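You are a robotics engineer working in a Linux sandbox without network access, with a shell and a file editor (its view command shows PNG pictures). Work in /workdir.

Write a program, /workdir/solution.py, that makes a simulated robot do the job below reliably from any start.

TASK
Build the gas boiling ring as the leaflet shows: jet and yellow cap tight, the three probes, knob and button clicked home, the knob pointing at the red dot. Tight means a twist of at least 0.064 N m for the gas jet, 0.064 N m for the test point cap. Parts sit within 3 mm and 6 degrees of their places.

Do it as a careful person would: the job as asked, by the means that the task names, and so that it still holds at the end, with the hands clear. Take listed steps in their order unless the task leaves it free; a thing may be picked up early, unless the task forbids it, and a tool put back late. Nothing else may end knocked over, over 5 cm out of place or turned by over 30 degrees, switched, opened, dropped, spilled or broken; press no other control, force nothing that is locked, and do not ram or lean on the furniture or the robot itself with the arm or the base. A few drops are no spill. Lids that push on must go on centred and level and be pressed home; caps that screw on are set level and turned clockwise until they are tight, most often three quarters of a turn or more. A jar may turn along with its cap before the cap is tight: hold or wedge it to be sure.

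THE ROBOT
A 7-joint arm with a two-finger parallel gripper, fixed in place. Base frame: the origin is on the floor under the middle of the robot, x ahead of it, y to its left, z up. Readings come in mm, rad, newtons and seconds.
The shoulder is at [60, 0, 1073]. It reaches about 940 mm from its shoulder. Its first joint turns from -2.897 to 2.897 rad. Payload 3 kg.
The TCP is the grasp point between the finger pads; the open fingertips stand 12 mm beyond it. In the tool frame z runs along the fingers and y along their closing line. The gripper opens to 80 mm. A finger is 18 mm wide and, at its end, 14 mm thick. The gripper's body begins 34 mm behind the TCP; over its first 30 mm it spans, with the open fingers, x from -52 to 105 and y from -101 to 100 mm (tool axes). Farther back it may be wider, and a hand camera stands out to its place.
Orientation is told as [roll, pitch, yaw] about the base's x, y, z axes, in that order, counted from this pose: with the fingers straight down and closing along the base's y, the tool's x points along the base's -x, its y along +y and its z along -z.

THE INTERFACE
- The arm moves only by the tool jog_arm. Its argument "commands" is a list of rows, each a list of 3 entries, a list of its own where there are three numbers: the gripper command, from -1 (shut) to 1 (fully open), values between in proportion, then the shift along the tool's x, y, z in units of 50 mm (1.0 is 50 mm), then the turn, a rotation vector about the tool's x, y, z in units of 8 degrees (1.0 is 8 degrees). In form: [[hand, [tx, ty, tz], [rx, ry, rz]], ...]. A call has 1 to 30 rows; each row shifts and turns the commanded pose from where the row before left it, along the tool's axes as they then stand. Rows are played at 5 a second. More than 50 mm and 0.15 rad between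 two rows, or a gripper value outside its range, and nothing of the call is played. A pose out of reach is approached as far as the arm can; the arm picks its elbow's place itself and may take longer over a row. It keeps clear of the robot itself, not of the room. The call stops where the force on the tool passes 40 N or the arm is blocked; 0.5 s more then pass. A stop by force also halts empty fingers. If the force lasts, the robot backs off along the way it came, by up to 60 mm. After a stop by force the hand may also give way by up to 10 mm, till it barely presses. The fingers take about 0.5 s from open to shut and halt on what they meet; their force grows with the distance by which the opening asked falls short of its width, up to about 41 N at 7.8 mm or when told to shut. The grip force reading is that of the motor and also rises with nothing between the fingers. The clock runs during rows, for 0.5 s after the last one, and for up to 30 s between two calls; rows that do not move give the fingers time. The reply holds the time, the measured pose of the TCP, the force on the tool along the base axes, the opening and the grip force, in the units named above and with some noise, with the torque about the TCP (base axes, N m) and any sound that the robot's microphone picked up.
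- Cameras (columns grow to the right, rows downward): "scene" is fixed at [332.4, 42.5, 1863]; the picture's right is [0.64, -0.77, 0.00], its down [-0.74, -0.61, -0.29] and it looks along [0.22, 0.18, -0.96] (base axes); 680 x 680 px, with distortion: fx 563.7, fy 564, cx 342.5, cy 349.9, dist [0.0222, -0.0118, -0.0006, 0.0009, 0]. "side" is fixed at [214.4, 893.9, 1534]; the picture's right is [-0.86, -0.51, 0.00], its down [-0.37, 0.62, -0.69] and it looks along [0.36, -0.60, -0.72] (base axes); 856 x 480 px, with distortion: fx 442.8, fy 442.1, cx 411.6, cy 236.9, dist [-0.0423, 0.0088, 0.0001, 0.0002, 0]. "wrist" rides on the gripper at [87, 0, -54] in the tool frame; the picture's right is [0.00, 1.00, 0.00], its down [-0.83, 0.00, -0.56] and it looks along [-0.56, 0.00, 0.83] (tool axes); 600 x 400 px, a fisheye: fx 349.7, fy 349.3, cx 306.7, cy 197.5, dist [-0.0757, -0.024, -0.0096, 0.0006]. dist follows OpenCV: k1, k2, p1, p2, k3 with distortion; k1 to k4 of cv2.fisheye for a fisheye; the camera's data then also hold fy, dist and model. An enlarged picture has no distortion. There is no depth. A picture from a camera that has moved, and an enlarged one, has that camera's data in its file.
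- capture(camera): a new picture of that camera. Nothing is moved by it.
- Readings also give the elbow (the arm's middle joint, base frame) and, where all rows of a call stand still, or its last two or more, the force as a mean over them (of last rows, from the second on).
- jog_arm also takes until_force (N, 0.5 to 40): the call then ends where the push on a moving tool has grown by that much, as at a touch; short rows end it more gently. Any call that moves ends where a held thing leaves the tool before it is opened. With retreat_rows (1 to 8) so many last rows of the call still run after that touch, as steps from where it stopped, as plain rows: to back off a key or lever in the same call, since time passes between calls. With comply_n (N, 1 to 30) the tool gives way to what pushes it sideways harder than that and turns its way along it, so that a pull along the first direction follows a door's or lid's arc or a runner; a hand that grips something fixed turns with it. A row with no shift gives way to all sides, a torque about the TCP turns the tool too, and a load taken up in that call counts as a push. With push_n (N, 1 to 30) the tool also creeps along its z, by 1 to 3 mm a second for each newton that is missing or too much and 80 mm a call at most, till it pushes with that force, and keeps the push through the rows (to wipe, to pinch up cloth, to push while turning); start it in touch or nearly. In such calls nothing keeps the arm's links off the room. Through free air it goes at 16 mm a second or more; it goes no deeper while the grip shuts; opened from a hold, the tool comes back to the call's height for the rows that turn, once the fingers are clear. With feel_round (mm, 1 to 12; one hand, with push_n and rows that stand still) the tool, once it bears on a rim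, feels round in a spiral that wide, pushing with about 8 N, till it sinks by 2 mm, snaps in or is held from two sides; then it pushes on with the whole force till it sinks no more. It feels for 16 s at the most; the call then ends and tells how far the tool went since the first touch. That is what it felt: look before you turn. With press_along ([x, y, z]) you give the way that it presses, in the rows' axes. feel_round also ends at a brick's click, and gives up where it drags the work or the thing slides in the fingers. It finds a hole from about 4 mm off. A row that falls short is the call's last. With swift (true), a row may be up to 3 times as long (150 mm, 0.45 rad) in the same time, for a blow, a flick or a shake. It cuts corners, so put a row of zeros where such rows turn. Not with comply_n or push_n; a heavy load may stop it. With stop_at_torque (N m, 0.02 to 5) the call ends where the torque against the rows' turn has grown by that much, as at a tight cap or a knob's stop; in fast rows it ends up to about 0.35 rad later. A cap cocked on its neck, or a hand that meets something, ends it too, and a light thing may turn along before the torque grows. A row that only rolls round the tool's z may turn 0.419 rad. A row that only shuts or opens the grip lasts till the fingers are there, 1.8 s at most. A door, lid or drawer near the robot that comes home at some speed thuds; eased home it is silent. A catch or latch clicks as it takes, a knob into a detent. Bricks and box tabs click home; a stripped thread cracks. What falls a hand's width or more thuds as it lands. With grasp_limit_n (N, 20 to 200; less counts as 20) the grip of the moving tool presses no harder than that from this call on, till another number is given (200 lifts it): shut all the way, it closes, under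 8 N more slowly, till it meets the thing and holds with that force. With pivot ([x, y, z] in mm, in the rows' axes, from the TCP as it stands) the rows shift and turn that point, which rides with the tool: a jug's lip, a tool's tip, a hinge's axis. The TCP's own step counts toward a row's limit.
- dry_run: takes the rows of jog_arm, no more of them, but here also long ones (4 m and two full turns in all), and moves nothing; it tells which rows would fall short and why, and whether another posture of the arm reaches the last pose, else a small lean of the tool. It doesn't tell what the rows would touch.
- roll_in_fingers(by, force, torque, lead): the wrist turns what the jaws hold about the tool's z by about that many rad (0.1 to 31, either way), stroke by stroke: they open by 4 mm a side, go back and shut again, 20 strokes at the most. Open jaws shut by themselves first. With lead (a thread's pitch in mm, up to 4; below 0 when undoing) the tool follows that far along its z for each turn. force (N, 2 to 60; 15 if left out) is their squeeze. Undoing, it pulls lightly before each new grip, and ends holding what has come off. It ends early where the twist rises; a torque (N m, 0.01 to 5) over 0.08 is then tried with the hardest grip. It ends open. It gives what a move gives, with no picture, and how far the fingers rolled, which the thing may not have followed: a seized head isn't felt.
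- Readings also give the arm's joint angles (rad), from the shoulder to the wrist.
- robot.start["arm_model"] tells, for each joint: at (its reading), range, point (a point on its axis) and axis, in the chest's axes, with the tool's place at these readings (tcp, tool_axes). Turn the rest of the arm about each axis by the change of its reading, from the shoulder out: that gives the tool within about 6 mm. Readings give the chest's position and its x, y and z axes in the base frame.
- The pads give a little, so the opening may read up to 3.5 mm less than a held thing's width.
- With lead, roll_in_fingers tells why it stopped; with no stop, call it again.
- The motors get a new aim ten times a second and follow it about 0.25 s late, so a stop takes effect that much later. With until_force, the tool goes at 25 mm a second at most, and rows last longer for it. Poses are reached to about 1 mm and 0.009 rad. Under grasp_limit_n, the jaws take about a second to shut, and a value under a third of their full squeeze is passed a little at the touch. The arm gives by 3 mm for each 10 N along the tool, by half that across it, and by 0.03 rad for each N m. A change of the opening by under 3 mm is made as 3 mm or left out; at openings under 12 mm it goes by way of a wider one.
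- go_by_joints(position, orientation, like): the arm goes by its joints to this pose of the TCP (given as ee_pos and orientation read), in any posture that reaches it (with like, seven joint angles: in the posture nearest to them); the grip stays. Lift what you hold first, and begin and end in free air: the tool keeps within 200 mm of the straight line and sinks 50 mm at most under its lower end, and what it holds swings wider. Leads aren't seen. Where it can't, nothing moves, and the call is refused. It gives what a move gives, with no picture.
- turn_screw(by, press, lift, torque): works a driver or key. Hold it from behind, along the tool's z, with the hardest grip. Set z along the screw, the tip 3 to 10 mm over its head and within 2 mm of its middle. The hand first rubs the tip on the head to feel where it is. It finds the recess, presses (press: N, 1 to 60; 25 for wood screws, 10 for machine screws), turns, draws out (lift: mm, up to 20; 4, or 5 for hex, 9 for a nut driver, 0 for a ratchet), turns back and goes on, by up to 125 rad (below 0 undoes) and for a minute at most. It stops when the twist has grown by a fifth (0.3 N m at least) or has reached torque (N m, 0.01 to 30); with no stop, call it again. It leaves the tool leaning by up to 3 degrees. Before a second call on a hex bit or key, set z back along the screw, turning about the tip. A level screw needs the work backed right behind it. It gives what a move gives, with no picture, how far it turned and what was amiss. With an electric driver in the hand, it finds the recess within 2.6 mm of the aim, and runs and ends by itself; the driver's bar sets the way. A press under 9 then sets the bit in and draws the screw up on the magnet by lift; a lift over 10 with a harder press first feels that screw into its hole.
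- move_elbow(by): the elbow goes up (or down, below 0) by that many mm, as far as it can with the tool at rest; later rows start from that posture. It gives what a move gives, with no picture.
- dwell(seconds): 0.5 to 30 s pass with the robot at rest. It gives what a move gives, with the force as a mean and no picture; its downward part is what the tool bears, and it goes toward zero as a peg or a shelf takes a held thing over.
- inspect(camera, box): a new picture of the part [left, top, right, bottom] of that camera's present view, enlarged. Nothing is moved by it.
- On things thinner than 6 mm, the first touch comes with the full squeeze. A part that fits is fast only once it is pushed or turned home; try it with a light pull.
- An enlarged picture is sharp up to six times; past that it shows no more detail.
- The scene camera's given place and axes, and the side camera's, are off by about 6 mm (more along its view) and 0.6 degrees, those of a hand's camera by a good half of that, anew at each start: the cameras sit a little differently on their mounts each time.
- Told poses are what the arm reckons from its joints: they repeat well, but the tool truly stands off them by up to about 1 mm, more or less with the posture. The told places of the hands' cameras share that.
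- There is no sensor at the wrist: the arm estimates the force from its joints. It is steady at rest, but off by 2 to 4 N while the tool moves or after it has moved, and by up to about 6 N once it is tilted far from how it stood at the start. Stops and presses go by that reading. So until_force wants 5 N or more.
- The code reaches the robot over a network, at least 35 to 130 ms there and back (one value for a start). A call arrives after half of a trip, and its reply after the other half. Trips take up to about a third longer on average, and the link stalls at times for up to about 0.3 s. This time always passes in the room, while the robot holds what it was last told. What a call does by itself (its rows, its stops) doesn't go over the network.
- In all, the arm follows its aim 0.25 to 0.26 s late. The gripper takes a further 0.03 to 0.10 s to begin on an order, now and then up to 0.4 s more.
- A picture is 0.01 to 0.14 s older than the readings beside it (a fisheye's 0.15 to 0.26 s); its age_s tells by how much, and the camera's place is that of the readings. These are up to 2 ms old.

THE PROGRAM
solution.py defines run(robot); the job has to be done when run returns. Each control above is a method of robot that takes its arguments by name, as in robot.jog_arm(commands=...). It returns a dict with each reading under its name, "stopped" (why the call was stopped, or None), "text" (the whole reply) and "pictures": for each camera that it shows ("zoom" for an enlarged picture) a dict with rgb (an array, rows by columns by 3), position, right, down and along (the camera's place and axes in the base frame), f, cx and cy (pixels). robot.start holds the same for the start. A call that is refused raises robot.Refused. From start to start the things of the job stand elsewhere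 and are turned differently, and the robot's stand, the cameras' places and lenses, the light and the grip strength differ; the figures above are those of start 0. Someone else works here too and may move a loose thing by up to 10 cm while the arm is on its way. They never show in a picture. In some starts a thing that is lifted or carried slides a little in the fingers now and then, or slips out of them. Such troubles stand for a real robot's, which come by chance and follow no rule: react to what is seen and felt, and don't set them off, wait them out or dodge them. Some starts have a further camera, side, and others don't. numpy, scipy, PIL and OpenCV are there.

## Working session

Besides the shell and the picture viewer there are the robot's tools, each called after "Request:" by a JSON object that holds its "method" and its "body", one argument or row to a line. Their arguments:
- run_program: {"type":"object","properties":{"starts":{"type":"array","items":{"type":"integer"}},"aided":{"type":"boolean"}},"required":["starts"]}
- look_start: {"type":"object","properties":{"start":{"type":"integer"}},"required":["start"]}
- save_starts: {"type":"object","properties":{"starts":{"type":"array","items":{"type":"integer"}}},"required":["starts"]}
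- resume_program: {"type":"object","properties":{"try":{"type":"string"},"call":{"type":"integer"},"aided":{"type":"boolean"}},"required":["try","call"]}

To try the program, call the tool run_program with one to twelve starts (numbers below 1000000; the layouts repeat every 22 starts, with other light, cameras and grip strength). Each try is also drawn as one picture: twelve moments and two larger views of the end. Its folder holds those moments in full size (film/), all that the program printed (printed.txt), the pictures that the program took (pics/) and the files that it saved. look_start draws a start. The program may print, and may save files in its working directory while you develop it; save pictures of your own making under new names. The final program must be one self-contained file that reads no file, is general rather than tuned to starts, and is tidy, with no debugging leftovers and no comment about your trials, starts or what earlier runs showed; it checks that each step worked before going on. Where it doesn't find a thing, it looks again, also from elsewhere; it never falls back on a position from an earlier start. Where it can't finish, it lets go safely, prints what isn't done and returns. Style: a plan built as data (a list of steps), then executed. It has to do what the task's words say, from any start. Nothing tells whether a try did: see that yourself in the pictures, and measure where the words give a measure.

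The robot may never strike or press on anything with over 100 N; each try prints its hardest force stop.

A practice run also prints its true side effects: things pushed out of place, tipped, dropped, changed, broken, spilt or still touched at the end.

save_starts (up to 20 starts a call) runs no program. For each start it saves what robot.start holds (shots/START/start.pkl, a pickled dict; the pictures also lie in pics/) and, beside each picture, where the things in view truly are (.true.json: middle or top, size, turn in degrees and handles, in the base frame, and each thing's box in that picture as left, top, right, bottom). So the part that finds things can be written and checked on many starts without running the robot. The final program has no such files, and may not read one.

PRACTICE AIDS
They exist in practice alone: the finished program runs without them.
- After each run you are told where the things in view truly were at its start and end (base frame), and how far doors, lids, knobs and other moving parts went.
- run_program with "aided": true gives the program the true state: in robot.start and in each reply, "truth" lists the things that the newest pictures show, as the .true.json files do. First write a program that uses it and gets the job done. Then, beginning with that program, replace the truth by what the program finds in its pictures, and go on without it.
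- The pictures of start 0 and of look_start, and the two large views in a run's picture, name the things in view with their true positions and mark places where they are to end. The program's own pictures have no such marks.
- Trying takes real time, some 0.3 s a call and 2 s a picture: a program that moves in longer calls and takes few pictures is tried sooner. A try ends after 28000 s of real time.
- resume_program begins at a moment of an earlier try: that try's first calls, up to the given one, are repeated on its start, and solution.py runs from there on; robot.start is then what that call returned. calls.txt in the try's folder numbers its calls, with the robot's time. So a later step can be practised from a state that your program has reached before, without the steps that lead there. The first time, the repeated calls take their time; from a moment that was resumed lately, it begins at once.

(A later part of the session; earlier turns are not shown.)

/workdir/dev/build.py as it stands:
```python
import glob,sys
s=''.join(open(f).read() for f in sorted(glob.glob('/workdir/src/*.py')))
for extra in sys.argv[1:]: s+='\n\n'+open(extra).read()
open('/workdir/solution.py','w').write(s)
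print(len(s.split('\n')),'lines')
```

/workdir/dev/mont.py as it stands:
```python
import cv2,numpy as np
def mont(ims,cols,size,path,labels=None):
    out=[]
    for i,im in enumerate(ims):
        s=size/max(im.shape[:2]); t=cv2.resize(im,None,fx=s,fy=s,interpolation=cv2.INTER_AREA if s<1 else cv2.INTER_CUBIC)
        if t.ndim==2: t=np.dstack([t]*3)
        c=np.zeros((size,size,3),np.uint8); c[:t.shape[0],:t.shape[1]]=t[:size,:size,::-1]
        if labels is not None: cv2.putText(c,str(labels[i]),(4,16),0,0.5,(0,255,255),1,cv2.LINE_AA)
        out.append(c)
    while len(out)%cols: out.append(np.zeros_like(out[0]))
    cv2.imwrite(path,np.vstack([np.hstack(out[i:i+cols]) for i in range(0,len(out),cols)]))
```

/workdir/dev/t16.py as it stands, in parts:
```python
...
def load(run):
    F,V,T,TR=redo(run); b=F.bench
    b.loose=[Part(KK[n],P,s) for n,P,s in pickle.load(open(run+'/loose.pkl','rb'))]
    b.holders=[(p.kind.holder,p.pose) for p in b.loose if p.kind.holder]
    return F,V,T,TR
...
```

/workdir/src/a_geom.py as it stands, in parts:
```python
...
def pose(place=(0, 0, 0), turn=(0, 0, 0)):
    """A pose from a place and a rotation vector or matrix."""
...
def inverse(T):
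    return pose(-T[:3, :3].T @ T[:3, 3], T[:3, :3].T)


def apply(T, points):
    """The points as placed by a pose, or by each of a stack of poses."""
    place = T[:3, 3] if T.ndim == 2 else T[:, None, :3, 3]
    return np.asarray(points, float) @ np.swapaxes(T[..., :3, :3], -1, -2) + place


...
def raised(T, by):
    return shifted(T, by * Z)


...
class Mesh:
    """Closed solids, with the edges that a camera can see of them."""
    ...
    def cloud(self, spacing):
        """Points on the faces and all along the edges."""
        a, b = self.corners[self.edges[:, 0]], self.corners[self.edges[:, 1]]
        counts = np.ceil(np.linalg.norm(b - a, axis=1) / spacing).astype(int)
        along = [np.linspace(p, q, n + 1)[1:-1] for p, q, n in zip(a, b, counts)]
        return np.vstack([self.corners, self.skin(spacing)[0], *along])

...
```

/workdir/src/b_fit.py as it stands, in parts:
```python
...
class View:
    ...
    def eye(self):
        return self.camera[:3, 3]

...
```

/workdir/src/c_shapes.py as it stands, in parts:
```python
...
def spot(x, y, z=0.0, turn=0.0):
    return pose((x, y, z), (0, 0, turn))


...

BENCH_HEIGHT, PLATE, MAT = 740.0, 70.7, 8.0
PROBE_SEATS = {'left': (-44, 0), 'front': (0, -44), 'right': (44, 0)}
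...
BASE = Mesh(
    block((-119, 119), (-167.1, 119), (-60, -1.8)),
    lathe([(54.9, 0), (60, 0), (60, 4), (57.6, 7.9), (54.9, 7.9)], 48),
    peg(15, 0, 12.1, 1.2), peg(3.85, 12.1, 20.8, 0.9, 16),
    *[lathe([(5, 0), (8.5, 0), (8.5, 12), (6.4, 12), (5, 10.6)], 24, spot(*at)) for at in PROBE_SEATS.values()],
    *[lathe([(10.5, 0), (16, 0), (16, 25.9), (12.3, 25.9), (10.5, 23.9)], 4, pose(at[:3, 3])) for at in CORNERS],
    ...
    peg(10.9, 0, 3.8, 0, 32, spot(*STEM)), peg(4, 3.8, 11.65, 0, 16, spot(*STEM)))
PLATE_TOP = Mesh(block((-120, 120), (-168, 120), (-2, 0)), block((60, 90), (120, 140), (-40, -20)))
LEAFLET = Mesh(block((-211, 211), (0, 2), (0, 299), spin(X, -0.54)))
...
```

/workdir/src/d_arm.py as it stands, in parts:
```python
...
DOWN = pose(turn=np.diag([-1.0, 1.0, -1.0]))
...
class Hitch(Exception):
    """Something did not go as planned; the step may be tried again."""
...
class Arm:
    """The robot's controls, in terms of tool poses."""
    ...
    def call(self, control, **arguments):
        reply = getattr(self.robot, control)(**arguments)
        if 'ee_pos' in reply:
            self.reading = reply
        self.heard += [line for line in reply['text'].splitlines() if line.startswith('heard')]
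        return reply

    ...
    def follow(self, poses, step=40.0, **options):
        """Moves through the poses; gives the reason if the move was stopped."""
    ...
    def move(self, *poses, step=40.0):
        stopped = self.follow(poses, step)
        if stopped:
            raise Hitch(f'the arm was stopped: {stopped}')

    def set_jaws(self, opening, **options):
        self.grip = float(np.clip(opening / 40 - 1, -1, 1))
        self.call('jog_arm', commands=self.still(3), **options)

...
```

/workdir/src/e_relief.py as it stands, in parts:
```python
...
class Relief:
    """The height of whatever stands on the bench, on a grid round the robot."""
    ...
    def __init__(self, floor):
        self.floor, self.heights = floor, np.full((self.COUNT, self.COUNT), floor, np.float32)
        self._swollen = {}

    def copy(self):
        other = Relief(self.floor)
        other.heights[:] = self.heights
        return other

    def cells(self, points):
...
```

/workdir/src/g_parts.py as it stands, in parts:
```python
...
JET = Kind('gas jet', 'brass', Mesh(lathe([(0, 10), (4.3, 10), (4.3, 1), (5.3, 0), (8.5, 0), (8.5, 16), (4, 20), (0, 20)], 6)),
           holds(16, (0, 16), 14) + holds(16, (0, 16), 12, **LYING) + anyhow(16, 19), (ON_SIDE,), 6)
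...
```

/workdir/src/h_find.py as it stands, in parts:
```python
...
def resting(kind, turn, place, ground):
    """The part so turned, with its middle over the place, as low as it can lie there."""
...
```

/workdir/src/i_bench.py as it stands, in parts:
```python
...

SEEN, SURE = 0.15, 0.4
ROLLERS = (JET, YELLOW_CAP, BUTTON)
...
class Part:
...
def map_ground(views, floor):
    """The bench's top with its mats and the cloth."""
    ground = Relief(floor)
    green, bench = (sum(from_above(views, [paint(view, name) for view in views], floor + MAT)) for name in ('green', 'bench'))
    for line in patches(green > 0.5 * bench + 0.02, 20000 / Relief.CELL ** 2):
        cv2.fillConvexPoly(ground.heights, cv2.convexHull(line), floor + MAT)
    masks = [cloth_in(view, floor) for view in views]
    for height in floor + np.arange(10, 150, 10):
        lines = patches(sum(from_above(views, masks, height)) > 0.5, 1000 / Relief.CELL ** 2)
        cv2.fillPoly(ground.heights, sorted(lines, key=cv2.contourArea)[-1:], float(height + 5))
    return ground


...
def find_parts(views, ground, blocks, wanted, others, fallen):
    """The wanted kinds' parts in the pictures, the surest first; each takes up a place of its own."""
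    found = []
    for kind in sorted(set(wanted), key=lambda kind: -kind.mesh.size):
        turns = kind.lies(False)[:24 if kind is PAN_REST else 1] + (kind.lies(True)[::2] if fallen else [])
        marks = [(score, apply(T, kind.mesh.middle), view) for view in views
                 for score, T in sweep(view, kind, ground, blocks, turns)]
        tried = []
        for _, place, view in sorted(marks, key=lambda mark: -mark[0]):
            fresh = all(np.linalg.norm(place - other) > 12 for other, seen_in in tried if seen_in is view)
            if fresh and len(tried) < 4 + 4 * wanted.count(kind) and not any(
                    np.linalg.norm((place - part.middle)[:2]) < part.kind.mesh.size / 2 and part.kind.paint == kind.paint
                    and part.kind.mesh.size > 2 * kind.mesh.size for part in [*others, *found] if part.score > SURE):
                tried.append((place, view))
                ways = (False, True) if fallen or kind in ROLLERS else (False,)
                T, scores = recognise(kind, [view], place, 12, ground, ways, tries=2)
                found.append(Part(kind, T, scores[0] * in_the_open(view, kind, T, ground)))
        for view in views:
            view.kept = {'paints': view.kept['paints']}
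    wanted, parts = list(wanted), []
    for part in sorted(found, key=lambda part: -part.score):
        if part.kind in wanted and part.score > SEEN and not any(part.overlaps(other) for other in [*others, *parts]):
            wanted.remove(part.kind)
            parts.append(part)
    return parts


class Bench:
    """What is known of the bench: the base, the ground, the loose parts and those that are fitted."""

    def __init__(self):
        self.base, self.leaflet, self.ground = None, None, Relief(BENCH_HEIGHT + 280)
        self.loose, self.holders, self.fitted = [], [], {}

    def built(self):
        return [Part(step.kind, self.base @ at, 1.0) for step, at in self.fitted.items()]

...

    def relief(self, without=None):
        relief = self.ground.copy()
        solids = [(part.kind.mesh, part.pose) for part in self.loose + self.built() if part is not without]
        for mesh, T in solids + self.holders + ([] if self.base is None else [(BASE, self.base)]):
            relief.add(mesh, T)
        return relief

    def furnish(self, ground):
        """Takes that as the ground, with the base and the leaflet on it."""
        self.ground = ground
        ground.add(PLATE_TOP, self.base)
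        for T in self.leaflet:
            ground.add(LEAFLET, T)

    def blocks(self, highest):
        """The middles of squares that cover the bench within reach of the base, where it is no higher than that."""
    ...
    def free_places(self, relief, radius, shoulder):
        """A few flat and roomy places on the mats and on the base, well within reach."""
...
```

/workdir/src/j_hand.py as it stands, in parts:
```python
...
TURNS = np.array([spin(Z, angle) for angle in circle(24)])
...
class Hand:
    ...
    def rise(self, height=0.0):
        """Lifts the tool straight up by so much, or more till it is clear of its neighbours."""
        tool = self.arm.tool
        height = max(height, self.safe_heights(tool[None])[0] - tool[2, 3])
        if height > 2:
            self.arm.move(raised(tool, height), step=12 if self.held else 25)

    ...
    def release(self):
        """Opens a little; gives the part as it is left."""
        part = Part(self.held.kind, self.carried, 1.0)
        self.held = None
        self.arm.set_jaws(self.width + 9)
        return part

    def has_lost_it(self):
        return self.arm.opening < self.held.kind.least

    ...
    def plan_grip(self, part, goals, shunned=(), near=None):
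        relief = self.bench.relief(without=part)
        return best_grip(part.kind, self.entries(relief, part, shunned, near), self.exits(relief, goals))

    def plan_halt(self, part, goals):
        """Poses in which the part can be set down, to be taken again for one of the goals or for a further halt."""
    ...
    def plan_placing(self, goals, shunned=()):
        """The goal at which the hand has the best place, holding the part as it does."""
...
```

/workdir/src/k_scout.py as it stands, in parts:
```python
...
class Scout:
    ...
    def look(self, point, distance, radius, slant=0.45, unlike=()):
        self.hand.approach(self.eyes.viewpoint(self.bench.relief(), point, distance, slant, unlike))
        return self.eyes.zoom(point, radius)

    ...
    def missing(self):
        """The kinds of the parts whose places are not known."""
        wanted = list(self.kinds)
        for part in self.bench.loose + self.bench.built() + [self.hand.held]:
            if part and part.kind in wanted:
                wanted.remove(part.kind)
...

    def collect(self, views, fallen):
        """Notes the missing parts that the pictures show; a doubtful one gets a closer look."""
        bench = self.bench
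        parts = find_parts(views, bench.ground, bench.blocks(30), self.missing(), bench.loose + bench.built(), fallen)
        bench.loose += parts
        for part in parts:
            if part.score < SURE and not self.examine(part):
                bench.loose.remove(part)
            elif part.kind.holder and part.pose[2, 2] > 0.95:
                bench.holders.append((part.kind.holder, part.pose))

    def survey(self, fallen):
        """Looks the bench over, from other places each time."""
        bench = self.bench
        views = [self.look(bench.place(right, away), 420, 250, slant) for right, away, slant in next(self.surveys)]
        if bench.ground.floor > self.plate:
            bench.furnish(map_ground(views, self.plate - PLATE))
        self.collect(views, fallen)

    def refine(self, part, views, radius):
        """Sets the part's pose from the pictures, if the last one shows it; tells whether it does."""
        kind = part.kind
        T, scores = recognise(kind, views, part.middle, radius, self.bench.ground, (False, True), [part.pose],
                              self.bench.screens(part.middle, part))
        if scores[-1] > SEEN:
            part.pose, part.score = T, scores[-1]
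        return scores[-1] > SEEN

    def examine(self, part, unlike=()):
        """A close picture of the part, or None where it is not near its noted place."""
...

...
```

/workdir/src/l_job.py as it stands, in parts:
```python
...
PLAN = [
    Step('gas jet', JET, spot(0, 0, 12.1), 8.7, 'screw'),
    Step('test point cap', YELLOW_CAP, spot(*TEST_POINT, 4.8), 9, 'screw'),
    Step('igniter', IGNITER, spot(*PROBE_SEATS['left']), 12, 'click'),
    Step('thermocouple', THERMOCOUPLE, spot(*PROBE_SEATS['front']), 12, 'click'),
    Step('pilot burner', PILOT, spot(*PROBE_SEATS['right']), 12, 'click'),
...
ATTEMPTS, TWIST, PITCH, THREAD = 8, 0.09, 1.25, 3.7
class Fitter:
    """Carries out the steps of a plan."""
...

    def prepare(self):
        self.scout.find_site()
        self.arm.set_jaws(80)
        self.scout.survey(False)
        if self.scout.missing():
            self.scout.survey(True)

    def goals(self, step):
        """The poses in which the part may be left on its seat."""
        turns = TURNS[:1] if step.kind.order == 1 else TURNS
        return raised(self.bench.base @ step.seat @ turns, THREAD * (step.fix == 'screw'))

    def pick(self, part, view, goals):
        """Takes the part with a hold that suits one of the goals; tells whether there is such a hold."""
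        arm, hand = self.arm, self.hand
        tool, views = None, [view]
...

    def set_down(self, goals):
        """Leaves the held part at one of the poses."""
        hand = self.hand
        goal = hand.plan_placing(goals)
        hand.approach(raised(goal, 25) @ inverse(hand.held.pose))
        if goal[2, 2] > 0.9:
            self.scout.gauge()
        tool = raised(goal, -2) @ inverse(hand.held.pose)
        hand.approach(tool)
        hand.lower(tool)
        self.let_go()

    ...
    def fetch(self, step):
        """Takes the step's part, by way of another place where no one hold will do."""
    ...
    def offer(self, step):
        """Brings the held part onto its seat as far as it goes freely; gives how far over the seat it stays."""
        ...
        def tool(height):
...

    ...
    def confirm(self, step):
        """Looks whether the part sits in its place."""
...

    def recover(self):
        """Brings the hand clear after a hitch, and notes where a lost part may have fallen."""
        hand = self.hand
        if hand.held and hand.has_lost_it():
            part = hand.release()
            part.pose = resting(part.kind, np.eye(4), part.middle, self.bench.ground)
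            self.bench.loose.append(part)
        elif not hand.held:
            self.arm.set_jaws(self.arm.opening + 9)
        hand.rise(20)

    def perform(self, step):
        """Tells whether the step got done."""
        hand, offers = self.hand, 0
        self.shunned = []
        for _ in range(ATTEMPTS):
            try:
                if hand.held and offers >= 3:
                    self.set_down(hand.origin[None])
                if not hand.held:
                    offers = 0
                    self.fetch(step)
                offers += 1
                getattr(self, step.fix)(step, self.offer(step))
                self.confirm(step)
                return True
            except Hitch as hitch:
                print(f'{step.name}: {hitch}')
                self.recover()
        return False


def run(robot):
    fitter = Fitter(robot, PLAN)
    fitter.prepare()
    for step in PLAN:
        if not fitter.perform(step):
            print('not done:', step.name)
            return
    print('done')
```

View /workdir/runs/021_start5/film.png

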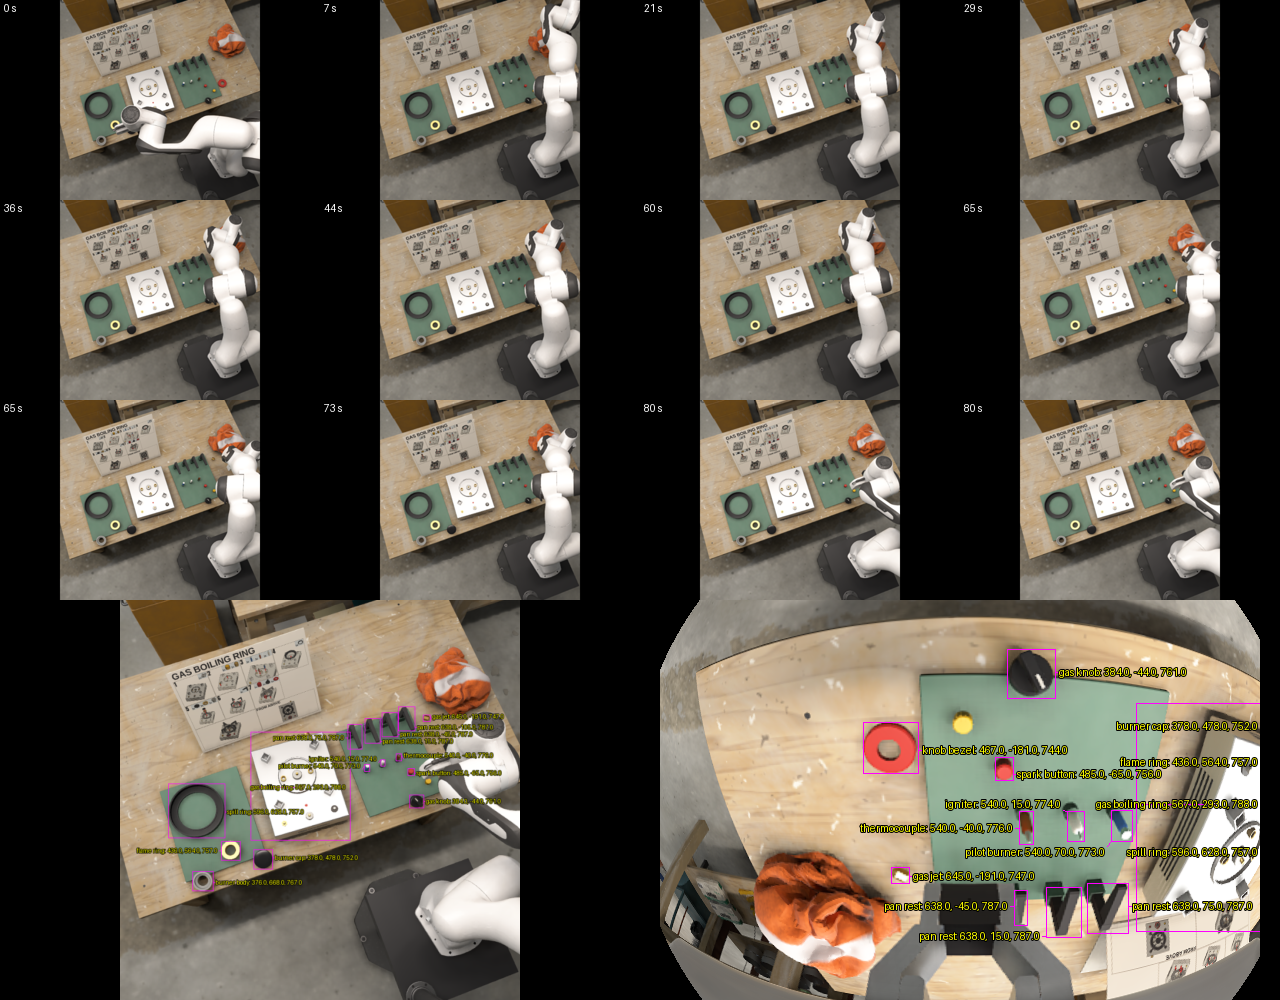

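```bash
cd /workdir && cat > dev/e8.py <<'E'
def run(robot):
    np.set_printoptions(precision=1, suppress=True)
    arm = Arm(robot)
    def T(x, y, z, yaw=0): return spot(x, y, z, yaw) @ DOWN
    arm.set_jaws(0)
    arm.move(T(690, -300, 1000))
    for x, y in ((690, -300), (690, -260), (680, -235), (625, -300)):
        arm.move(T(x, y, 860))
        s = arm.follow([T(x, y, 758)], 4, until_force=5)
        print(x, y, 'tip', round(arm.tool[2, 3] - 11.7 - 740), bool(s), arm.reading['force'], arm.reading['torque'])
        arm.call('capture', camera='wrist')
        arm.move(raised(arm.tool, 860 - arm.tool[2, 3]))
    arm.move(T(400, -100, 1000)); arm.call('capture', camera='scene')
E
python dev/build.py dev/e8.py
```

```text
1769 lines
```

Request:
{"method": "run_program", "body": {
  "starts": [5],
  "aided": true
}}

```text
start 5: the program ran to its end; ended at 43 s after 20 calls; force stops 0; side effects: none; picture: runs/022_start5/film.png
truly, at the start (base frame, mm): gas boiling ring middle [567.0, 293.0, 788.0], turned -93.0 degrees; spill ring middle [596.0, 628.0, 757.0], turned 76.0 degrees; burner body middle [376.0, 668.0, 767.0], turned -178.0 degrees; flame ring middle [436.0, 564.0, 757.0], turned 85.0 degrees; burner cap middle [378.0, 478.0, 752.0], turned -65.0 degrees; pan rest middle [638.0, 75.0, 787.0], turned 0.0 degrees; pan rest middle [638.0, 15.0, 787.0], turned 0.0 degrees; pan rest middle [638.0, -45.0, 787.0], turned 0.0 degrees; pan rest middle [638.0, -105.0, 787.0], turned 0.0 degrees; knob bezel middle [467.0, -181.0, 744.0], turned 8.0 degrees; gas jet middle [645.0, -191.0, 747.0], turned -37.0 degrees; igniter middle [540.0, 15.0, 774.0], turned -90.0 degrees; thermocouple middle [540.0, -40.0, 776.0], turned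 -90.0 degrees; pilot burner middle [540.0, 70.0, 773.0], turned -90.0 degrees; gas knob middle [384.0, -44.0, 761.0], turned -67.0 degrees; spark button middle [485.0, -65.0, 756.0], turned -90.0 degrees
truly, at the end (base frame, mm): gas boiling ring middle [567.0, 293.0, 788.0], turned -93.0 degrees; spill ring middle [596.0, 628.0, 757.0], turned 76.0 degrees; burner body middle [376.0, 668.0, 767.0], turned -178.0 degrees; flame ring middle [436.0, 564.0, 757.0], turned 85.0 degrees; burner cap middle [378.0, 478.0, 752.0], turned -65.0 degrees; pan rest middle [638.0, 75.0, 787.0], turned 0.0 degrees; pan rest middle [638.0, 15.0, 787.0], turned 0.0 degrees; pan rest middle [638.0, -45.0, 787.0], turned 0.0 degrees; pan rest middle [638.0, -105.0, 787.0], turned 0.0 degrees; knob bezel middle [467.0, -181.0, 744.0], turned 8.0 degrees; gas jet middle [645.0, -191.0, 747.0], turned -37.0 degrees; igniter middle [540.0, 15.0, 774.0], turned -90.0 degrees; thermocouple middle [540.0, -40.0, 776.0], turned -90.0 degrees; pilot burner middle [540.0, 70.0, 773.0], turned -90.0 degrees; gas knob middle [384.0, -44.0, 761.0], turned -67.0 degrees; spark button middle [485.0, -65.0, 756.0], turned -90.0 degrees
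690 -300 tip 30 True [0.5, 1.6, 3.7] [-0.15, 0.03, -0.09]
690 -260 tip 32 True [-0.9, 1.4, 3.3] [-0.1, -0.16, -0.09]
680 -235 tip 25 True [1.9, 0.7, 3.7] [-0.11, 0.19, -0.06]
625 -300 tip 20 True [0.4, 1.6, 4.0] [-0.13, 0.05, -0.07]
```

```bash
cd /workdir && python - <<'E'
import sys,glob,cv2; sys.path.insert(0,'dev')
from mont import mont
f=sorted(glob.glob('runs/022_start5/pics/*wrist.png'))[-4:]; print(f)
mont([cv2.imread(x)[...,::-1] for x in f],2,500,'v/a.png',['']*4)
E
```

```text
['runs/022_start5/pics/007_wrist.png', 'runs/022_start5/pics/012_wrist.png', 'runs/022_start5/pics/017_wrist.png', 'runs/022_start5/pics/022_wrist.png']
```

View /workdir/v/a.png

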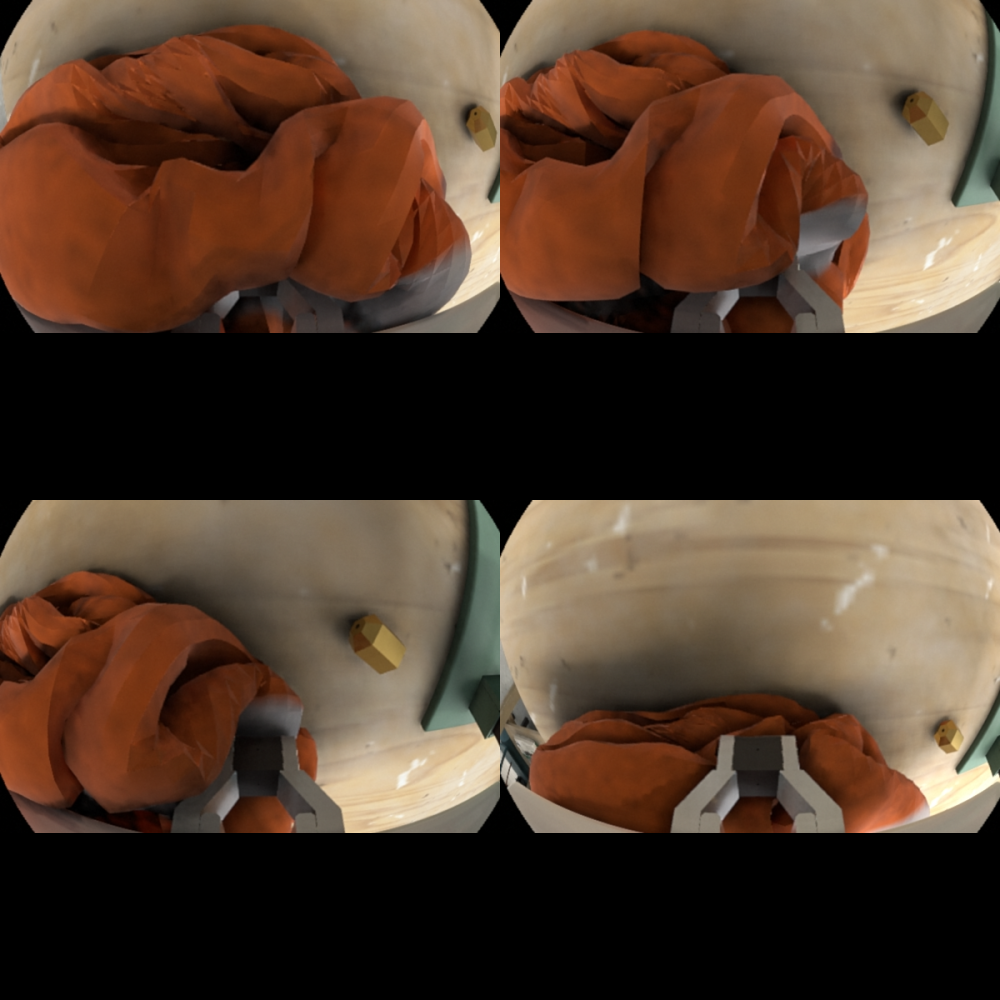

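```bash
cd /workdir && python - <<'E'
p='src/e_relief.py'; s=open(p).read()
s=s.replace("        self._swollen = {}\n\n    def copy(self):\n        other = Relief(self.floor)\n        other.heights[:] = self.heights\n        return other\n",
'''        self.soft, self._swollen = np.zeros_like(self.heights, bool), {}

    def copy(self, firm=False):
        """The same heights, or those that are left where loose folds of cloth give way."""
        other = Relief(self.floor)
        other.heights = np.where(self.soft & firm, np.minimum(self.heights, self.floor + CLOTH_CORE), self.heights).astype(np.float32)
        return other
''')
open(p,'w').write(s)
p='src/c_shapes.py'; s=open(p).read()
s=s.replace("BENCH_HEIGHT, PLATE, MAT = 740.0, 70.7, 8.0","BENCH_HEIGHT, PLATE, MAT, CLOTH, CLOTH_CORE = 740.0, 70.7, 8.0, 90.0, 38.0")
open(p,'w').write(s)
p='src/i_bench.py'; s=open(p).read()
s=s.replace("np.arange(10, 150, 10)","np.arange(10, CLOTH, 10)")
s=s.replace("float(height + 5))\n    return ground","float(height + 10))\n    ground.soft = ground.heights > floor + 2 * MAT\n    return ground")
s=s.replace('''    def relief(self, without=None):
        relief = self.ground.copy()
''','''    def relief(self, without=None):
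        """All that stands on the bench; or all that is firm, other than a part that is to be taken."""
        relief = self.ground.copy(firm=without is not None)
''')
old=s[s.index("    wanted, parts = list(wanted), []"):s.index("class Bench")]
new='''    parts = []
    for part in sorted(found, key=lambda part: -part.score):
        spare = wanted.count(part.kind) - sum(other.kind is part.kind for other in parts)
        if part.score > (SEEN if spare > 0 else RIVAL) and spare > -2 and not any(map(part.overlaps, [*others, *parts])):
            parts.append(part)
    return parts


'''
s=s.replace(old,new).replace("SEEN, SURE = 0.15, 0.4","SEEN, RIVAL, SURE = 0.15, 0.3, 0.4")
s=s.replace('''    """The wanted kinds' parts in the pictures, the surest first; each takes up a place of its own."""''','''    """The wanted kinds' parts in the pictures and their close rivals, the surest first, each in a place of its own."""''')
open(p,'w').write(s)
p='src/k_scout.py'; s=open(p).read()
old=s[s.index("    def collect"):s.index("    def survey")]
new='''    def collect(self, views, fallen):
        """Notes the missing parts that the pictures show; a doubtful or contested one gets a closer look."""
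        bench, wanted = self.bench, self.missing()
        parts = find_parts(views, bench.ground, bench.blocks(90 if fallen else 30), wanted, bench.loose + bench.built(), fallen)
        parts = [part for part in parts if bench.admits(part)]
        bench.loose += parts
        contested = {kind for kind in wanted if sum(part.kind is kind for part in parts) > wanted.count(kind)}
        for part in parts:
            if (part.score < SURE or part.kind in contested) and not self.examine(part):
                part.score = 0
        for part in sorted(parts, key=lambda part: -part.score):
            if not part.score or part.kind not in wanted:
                bench.loose.remove(part)
                continue
            wanted.remove(part.kind)
            if part.kind.holder and part.pose[2, 2] > 0.95:
                bench.holders.append((part.kind.holder, part.pose))

'''
s=s.replace(old,new)
s=s.replace('''        if scores[-1] > SEEN:
            part.pose, part.score = T, scores[-1]
        return scores[-1] > SEEN
''','''        seen = scores[-1] > SEEN and self.bench.admits(Part(kind, T))
        if seen:
            part.pose, part.score = T, scores[-1]
        return seen
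''')
open(p,'w').write(s)
p='src/i_bench.py'; s=open(p).read()
s=s.replace('''    def furnish(self''','''    def admits(self, part):
        """Whether a loose part can lie there: within reach, and not inside the base's own fittings."""
        middle = apply(inverse(self.base), part.middle)
        inside = np.linalg.norm(FITTINGS[:, :2] - middle[:2], axis=1) < 3
        return np.linalg.norm(part.middle[:2]) < 1050 and (part.kind.mesh.size > 40 or not np.any(FITTINGS[inside, 2] > middle[2]))

    def furnish(self''')
open(p,'w').write(s)
p='src/c_shapes.py'; s=open(p).read()
s=s.replace("PLATE_TOP = Mesh(","FITTINGS = np.vstack([BASE.cloud(3.0), [(*at, 12) for at in PROBE_SEATS.values()]])\nPLATE_TOP = Mesh(")
open(p,'w').write(s)

p='src/l_job.py'; s=open(p).read()
old=s[s.index("    def prepare"):s.index("    def goals")]
new='''    def prepare(self):
        """Finds the base and the parts; tells whether there is a base to build on."""
        scout = self.scout
        for stage in (scout.find_site, scout.stock):
            for _ in range(3):
                try:
                    stage()
                    break
                except TROUBLES as trouble:
                    print(f'looking round: {trouble}')
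            else:
                return False
        return True

'''
s=s.replace(old,new)
old=s[s.index("    def recover"):]
new='''    def recover(self):
        """Brings the hand clear after a hitch, and notes where a lost part may have fallen."""
        hand = self.hand
        if hand.held and hand.has_lost_it():
            part = hand.release()
            part.pose = resting(part.kind, np.eye(4), part.middle, self.bench.ground)
            self.bench.loose.append(part)
        elif not hand.held:
            self.arm.set_jaws(self.arm.opening + 9)
        hand.rise(20)

    def perform(self, step):
        """Tells whether the step got done."""
        hand, offers = self.hand, 0
        self.shunned = []
        for attempt in range(ATTEMPTS):
            try:
                if attempt:
                    self.recover()
                if hand.held and offers >= 3:
                    self.set_down(hand.origin[None])
                if not hand.held:
                    offers = 0
                    self.fetch(step)
                offers += 1
                getattr(self, step.fix)(step, self.offer(step))
                self.confirm(step)
                return True
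            except TROUBLES as trouble:
                print(f'{step.name}: {trouble}')
        return False

    def withdraw(self):
        """Puts down what is still in the fingers, and lifts the hand clear."""
        hand = self.hand
        for _ in range(3):
            try:
                self.recover()
                if hand.held:
                    part = Part(hand.held.kind, hand.origin)
                    places = self.bench.free_places(self.bench.relief(), part.kind.mesh.size / 2 + 10, self.arm.shoulder)
                    goals = [resting(part.kind, turn @ pose(turn=part.pose[:3, :3]), place, self.bench.ground)
                             for place in places for turn in TURNS]
                    self.set_down(np.array(goals if goals and not part.kind.holder else [part.pose]), False)
                return hand.rise(80)
            except TROUBLES as trouble:
                print(f'withdrawing: {trouble}')


def run(robot):
    fitter = Fitter(robot, PLAN)
    left = list(PLAN)
    if fitter.prepare():
        while left and fitter.perform(left[0]):
            left.pop(0)
        fitter.withdraw()
    print('Not done: ' + ', '.join(step.name for step in left) if left else 'The boiling ring is built.')
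'''
s=s.replace(old,new).replace("TROUBLES","Hitch")
s=s.replace('''    def set_down(self, goals):''','''    def set_down(self, goals, look=True):''').replace("        if goal[2, 2] > 0.9:\n","        if look and goal[2, 2] > 0.9:\n")
open(p,'w').write(s)
p='src/k_scout.py'; s=open(p).read()
s=s.replace('''    def refine(self''','''    def stock(self):
        """Finds the loose parts; looks again for those that do not stand as they should."""
        self.hand.arm.set_jaws(80)
        for fallen in (False, True):
            if self.missing():
                self.survey(fallen)

    def refine(self''')
open(p,'w').write(s)
p='src/d_arm.py'; s=open(p).read()
s=s.replace('''        reply = getattr(self.robot, control)(**arguments)
''','''        try:
            reply = getattr(self.robot, control)(**arguments)
        except self.robot.Refused as refusal:
            raise Hitch(f'{control} was refused: {refusal}') from refusal
''')
open(p,'w').write(s)
E
cat > dev/t17.py <<'E'
from t16 import *
for run in sys.argv[1:]:
    F,V,T,TR=load(run); b,h=F.bench,F.hand; jet=[p for p in b.loose if p.kind is JET][0]
    vs=[v for n,t,v,s in V if t=='refine' and s[0][0]=='gas jet']
    F.scout.refine(jet,vs[:1],20); t0=time.time(); step=PLAN[0]; part=jet; s=''
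    for _ in range(3):
        g=h.plan_grip(part,F.goals(step))
        if np.isfinite(g.cost): s+=f'{g.cost:.1f}'; break
        try: H=h.plan_halt(part,F.goals(step))
        except Hitch: s+='NONE'; break
        g=h.plan_grip(part,H); h.held=Part(part.kind,inverse(g.tool)@part.pose); h.width=g.width-1.2; b.loose.remove(part)
        part.pose=h.plan_placing(H); b.loose.append(part); h.held=None; s+=f"{'up' if part.pose[2,2]>.9 else 'lie'}({g.cost:.1f} {g.tool[:3,2]} w{g.width})>"
    print(run,s,round(time.time()-t0))
E
python dev/t17.py runs/020_start5 runs/020_start8 runs/020_start11 runs/020_start0
```

```text
runs/020_start5 lie(12.0 [ 0.09  0.11 -0.99] w22)>4.7 28
runs/020_start8 lie(11.6 [-0.01  0.16 -0.99] w20)>4.4 26
runs/020_start11 lie(10.1 [-0.11  0.5  -0.86] w20)>4.6 28
runs/020_start0 lie(15.8 [ 0.43  0.25 -0.87] w23)>4.7 26
```

```bash
cd /workdir && python dev/build.py dev/trace.py && cat > dev/sum.sh <<'E'
#!/bin/bash
# short digest of the traces of a run number
for d in runs/$1_start*; do echo "== $d $(grep -c 'STEP.*True' $d/trace.txt) steps, $(grep STEP $d/trace.txt | tail -1 | cut -d' ' -f2-)"; grep -E "HITCH|HALT|Error|False|feel_round|thud|crack|find_parts|MOVED" $d/trace.txt | grep -vE "MOVED.*\[ ?-?[0-4]\. +-?[0-4]\. +-?[0-4]\.\]|RECOVERED" | cut -c1-${3:-130} | head -${2:-25}; done
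E
chmod +x dev/sum.sh
```

```text
1910 lines
```

Request:
{"method": "run_program", "body": {
  "starts": [5,19,8,11],
  "aided": true
}}

```text
start 5: the program ran to its end; ended at 1120 s after 523 calls; force stops 0; side effects: none; picture: runs/023_start5/film.png
truly, at the start (base frame, mm): gas boiling ring middle [567.0, 293.0, 788.0], turned -93.0 degrees; spill ring middle [596.0, 628.0, 757.0], turned 76.0 degrees; burner body middle [376.0, 668.0, 767.0], turned -178.0 degrees; flame ring middle [436.0, 564.0, 757.0], turned 85.0 degrees; burner cap middle [378.0, 478.0, 752.0], turned -65.0 degrees; pan rest middle [638.0, 75.0, 787.0], turned 0.0 degrees; pan rest middle [638.0, 15.0, 787.0], turned 0.0 degrees; pan rest middle [638.0, -45.0, 787.0], turned 0.0 degrees; pan rest middle [638.0, -105.0, 787.0], turned 0.0 degrees; knob bezel middle [467.0, -181.0, 744.0], turned 8.0 degrees; gas jet middle [645.0, -191.0, 747.0], turned -37.0 degrees; igniter middle [540.0, 15.0, 774.0], turned -90.0 degrees; thermocouple middle [540.0, -40.0, 776.0], turned -90.0 degrees; pilot burner middle [540.0, 70.0, 773.0], turned -90.0 degrees; gas knob middle [384.0, -44.0, 761.0], turned -67.0 degrees; spark button middle [485.0, -65.0, 756.0], turned -90.0 degrees
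truly, at the end (base frame, mm): gas boiling ring middle [566.0, 293.0, 788.0], turned -93.0 degrees; spill ring middle [581.0, 293.0, 819.0], turned 175.0 degrees; burner body middle [581.0, 292.0, 832.0], turned 45.0 degrees; flame ring middle [581.0, 292.0, 856.0], turned 58.0 degrees; burner cap middle [581.0, 292.0, 868.0], turned -170.0 degrees; pan rest middle [523.0, 240.0, 849.0], turned -138.0 degrees; pan rest middle [529.0, 349.0, 849.0], turned 132.0 degrees; pan rest middle [638.0, 344.0, 849.0], turned 42.0 degrees; pan rest middle [633.0, 234.0, 849.0], turned -48.0 degrees; knob bezel middle [444.0, 299.0, 814.0], turned -106.0 degrees; gas jet middle [581.0, 292.0, 832.0], turned 20.0 degrees; igniter middle [583.0, 336.0, 837.0], turned 171.0 degrees; thermocouple middle [537.0, 294.0, 838.0], turned 173.0 degrees; pilot burner middle [579.0, 248.0, 835.0], turned 15.0 degrees; gas knob middle [444.0, 299.0, 833.0], turned -93.0 degrees; spark button middle [440.0, 219.0, 822.0], turned 23.0 degrees
gas jet: jog_arm was refused: the controller broke the call off; the robot may have moved
gas jet: jog_arm was refused: the controller broke the call off; the robot may have moved
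The boiling ring is built.

start 19: the program ran to its end; ended at 411 s after 89 calls; force stops 0; side effects: none; picture: runs/023_start19/film.png
truly, at the start (base frame, mm): gas boiling ring middle [641.0, 227.0, 788.0], turned 87.0 degrees; spill ring middle [696.0, 518.0, 757.0], turned -97.0 degrees; burner body middle [543.0, 678.0, 767.0], turned -5.0 degrees; flame ring middle [499.0, 529.0, 757.0], turned 123.0 degrees; burner cap middle [502.0, 413.0, 756.0], turned -27.0 degrees; pan rest middle [738.0, 18.0, 787.0], turned 1.0 degrees; pan rest middle [739.0, -42.0, 787.0], turned 1.0 degrees; pan rest middle [741.0, -102.0, 787.0], turned 1.0 degrees; pan rest middle [742.0, -162.0, 787.0], turned 1.0 degrees; knob bezel middle [473.0, 15.0, 749.0], turned -134.0 degrees; gas jet middle [756.0, -248.0, 747.0], turned 17.0 degrees; igniter middle [641.0, -44.0, 774.0], turned -89.0 degrees; thermocouple middle [642.0, -99.0, 776.0], turned -89.0 degrees; pilot burner middle [640.0, 10.0, 773.0], turned -89.0 degrees; gas knob middle [524.0, -94.0, 762.0], turned -168.0 degrees; spark button middle [588.0, -126.0, 756.0], turned -89.0 degrees
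truly, at the end (base frame, mm): gas boiling ring middle [641.0, 227.0, 788.0], turned 87.0 degrees; spill ring middle [696.0, 518.0, 757.0], turned -97.0 degrees; burner body middle [543.0, 678.0, 767.0], turned -5.0 degrees; flame ring middle [499.0, 529.0, 757.0], turned 123.0 degrees; burner cap middle [502.0, 413.0, 756.0], turned -27.0 degrees; pan rest middle [738.0, 18.0, 787.0], turned 1.0 degrees; pan rest middle [739.0, -42.0, 787.0], turned 1.0 degrees; pan rest middle [741.0, -102.0, 787.0], turned 1.0 degrees; pan rest middle [742.0, -162.0, 787.0], turned 1.0 degrees; knob bezel middle [473.0, 15.0, 749.0], turned -134.0 degrees; gas jet middle [756.0, -248.0, 747.0], turned 17.0 degrees; igniter middle [641.0, -44.0, 774.0], turned -89.0 degrees; thermocouple middle [642.0, -99.0, 776.0], turned -89.0 degrees; pilot burner middle [640.0, 10.0, 773.0], turned -89.0 degrees; gas knob middle [524.0, -94.0, 762.0], turned -168.0 degrees; spark button middle [588.0, -126.0, 756.0], turned -89.0 degrees
gas jet: the gas jet is no longer where it was seen
gas jet: the gas jet is no longer where it was seen
gas jet: the gas jet is no longer where it was seen
gas jet: the gas jet is no longer where it was seen
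gas jet: the gas jet is no longer where it was seen
gas jet: the gas jet is no longer where it was seen
gas jet: the gas jet is no longer where it was seen
gas jet: the gas jet is no longer where it was seen
Not done: gas jet, test point cap, igniter, thermocouple, pilot burner, spill ring, burner body, flame ring, burner cap, pan rest 1, pan rest 2, pan rest 3, pan rest 4, knob bezel, gas knob, spark button

start 8: the program ran to its end; ended at 484 s after 101 calls; force stops 0; side effects: none; picture: runs/023_start8/film.png
truly, at the start (base frame, mm): gas boiling ring middle [365.0, 560.0, 788.0], turned -52.0 degrees; spill ring middle [177.0, 788.0, 757.0], turned 46.0 degrees; burner body middle [-92.0, 806.0, 762.0], turned -168.0 degrees; flame ring middle [71.0, 700.0, 757.0], turned -45.0 degrees; burner cap middle [124.0, 597.0, 756.0], turned -9.0 degrees; pan rest middle [587.0, 497.0, 787.0], turned 44.0 degrees; pan rest middle [629.0, 454.0, 787.0], turned 44.0 degrees; pan rest middle [671.0, 411.0, 787.0], turned 44.0 degrees; pan rest middle [713.0, 368.0, 787.0], turned 44.0 degrees; knob bezel middle [593.0, 121.0, 744.0], turned 57.0 degrees; gas jet middle [730.0, 314.0, 749.0], turned 55.0 degrees; igniter middle [558.0, 386.0, 774.0], turned -46.0 degrees; thermocouple middle [597.0, 346.0, 776.0], turned -46.0 degrees; pilot burner middle [520.0, 425.0, 773.0], turned -46.0 degrees; gas knob middle [510.0, 268.0, 762.0], turned 0.0 degrees; spark button middle [575.0, 290.0, 756.0], turned -46.0 degrees
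truly, at the end (base frame, mm): gas boiling ring middle [365.0, 560.0, 788.0], turned -52.0 degrees; spill ring middle [177.0, 788.0, 757.0], turned 46.0 degrees; burner body middle [-92.0, 806.0, 762.0], turned -168.0 degrees; flame ring middle [71.0, 700.0, 757.0], turned -45.0 degrees; burner cap middle [124.0, 597.0, 756.0], turned -9.0 degrees; pan rest middle [587.0, 497.0, 787.0], turned 44.0 degrees; pan rest middle [629.0, 454.0, 787.0], turned 44.0 degrees; pan rest middle [671.0, 411.0, 787.0], turned 44.0 degrees; pan rest middle [713.0, 368.0, 787.0], turned 44.0 degrees; knob bezel middle [593.0, 121.0, 744.0], turned 57.0 degrees; gas jet middle [730.0, 314.0, 749.0], turned 55.0 degrees; igniter middle [558.0, 386.0, 774.0], turned -46.0 degrees; thermocouple middle [597.0, 346.0, 776.0], turned -46.0 degrees; pilot burner middle [520.0, 425.0, 773.0], turned -46.0 degrees; gas knob middle [510.0, 268.0, 762.0], turned 0.0 degrees; spark button middle [575.0, 290.0, 756.0], turned -46.0 degrees
gas jet: no hold takes the gas jet to its seat
gas jet: no hold takes the gas jet to its seat
gas jet: no hold takes the gas jet to its seat
gas jet: no hold takes the gas jet to its seat
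gas jet: no hold takes the gas jet to its seat
gas jet: no hold takes the gas jet to its seat
gas jet: no hold takes the gas jet to its seat
gas jet: no hold takes the gas jet to its seat
Not done: gas jet, test point cap, igniter, thermocouple, pilot burner, spill ring, burner body, flame ring, burner cap, pan rest 1, pan rest 2, pan rest 3, pan rest 4, knob bezel, gas knob, spark button

start 11: the program ran to its end; ended at 1070 s after 514 calls; force stops 2, the hardest at 40 N; side effects: none; picture: runs/023_start11/film.png
truly, at the start (base frame, mm): gas boiling ring middle [669.0, 240.0, 788.0], turned -90.0 degrees; spill ring middle [703.0, 563.0, 757.0], turned -22.0 degrees; burner body middle [505.0, 724.0, 762.0], turned 101.0 degrees; flame ring middle [484.0, 558.0, 754.0], turned 120.0 degrees; burner cap middle [486.0, 451.0, 749.0], turned -136.0 degrees; pan rest middle [746.0, 39.0, 787.0], turned 3.0 degrees; pan rest middle [750.0, -21.0, 787.0], turned 3.0 degrees; pan rest middle [753.0, -80.0, 787.0], turned 3.0 degrees; pan rest middle [757.0, -140.0, 787.0], turned 3.0 degrees; knob bezel middle [492.0, -132.0, 749.0], turned 174.0 degrees; gas jet middle [694.0, -175.0, 755.0], turned 29.0 degrees; igniter middle [651.0, -26.0, 774.0], turned -87.0 degrees; thermocouple middle [655.0, -81.0, 776.0], turned -87.0 degrees; pilot burner middle [648.0, 28.0, 773.0], turned -87.0 degrees; gas knob middle [544.0, -48.0, 762.0], turned 44.0 degrees; spark button middle [647.0, -119.0, 756.0], turned -3.0 degrees
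truly, at the end (base frame, mm): gas boiling ring middle [668.0, 240.0, 788.0], turned -90.0 degrees; spill ring middle [684.0, 239.0, 819.0], turned 95.0 degrees; burner body middle [684.0, 240.0, 832.0], turned -178.0 degrees; flame ring middle [684.0, 239.0, 856.0], turned -180.0 degrees; burner cap middle [685.0, 239.0, 868.0], turned -115.0 degrees; pan rest middle [739.0, 295.0, 849.0], turned 45.0 degrees; pan rest middle [739.0, -22.0, 765.0], turned 3.0 degrees; pan rest middle [629.0, 295.0, 849.0], turned 135.0 degrees; pan rest middle [738.0, 185.0, 849.0], turned -45.0 degrees; knob bezel middle [491.0, -133.0, 749.0], turned 174.0 degrees; gas jet middle [683.0, 240.0, 832.0], turned 158.0 degrees; igniter middle [684.0, 284.0, 837.0], turned -43.0 degrees; thermocouple middle [639.0, 240.0, 838.0], turned -45.0 degrees; pilot burner middle [683.0, 196.0, 835.0], turned 22.0 degrees; gas knob middle [543.0, -49.0, 762.0], turned 44.0 degrees; spark button middle [646.0, -120.0, 756.0], turned -3.0 degrees
pan rest 3: the pan rest 3 stays 20.1 mm over its seat
pan rest 3: the pan rest 3 stays 22.0 mm over its seat
pan rest 4: the pan rest 4 stays 17.4 mm over its seat
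pan rest 4: the pan rest 4 stays 17.8 mm over its seat
pan rest 4: the pan rest 4 stays 17.9 mm over its seat
pan rest 4: the pan rest is no longer where it was seen
pan rest 4: the pan rest is no longer where it was seen
pan rest 4: the pan rest is no longer where it was seen
pan rest 4: the pan rest is no longer where it was seen
pan rest 4: the pan rest is no longer where it was seen
Not done: pan rest 4, knob bezel, gas knob, spark button
```

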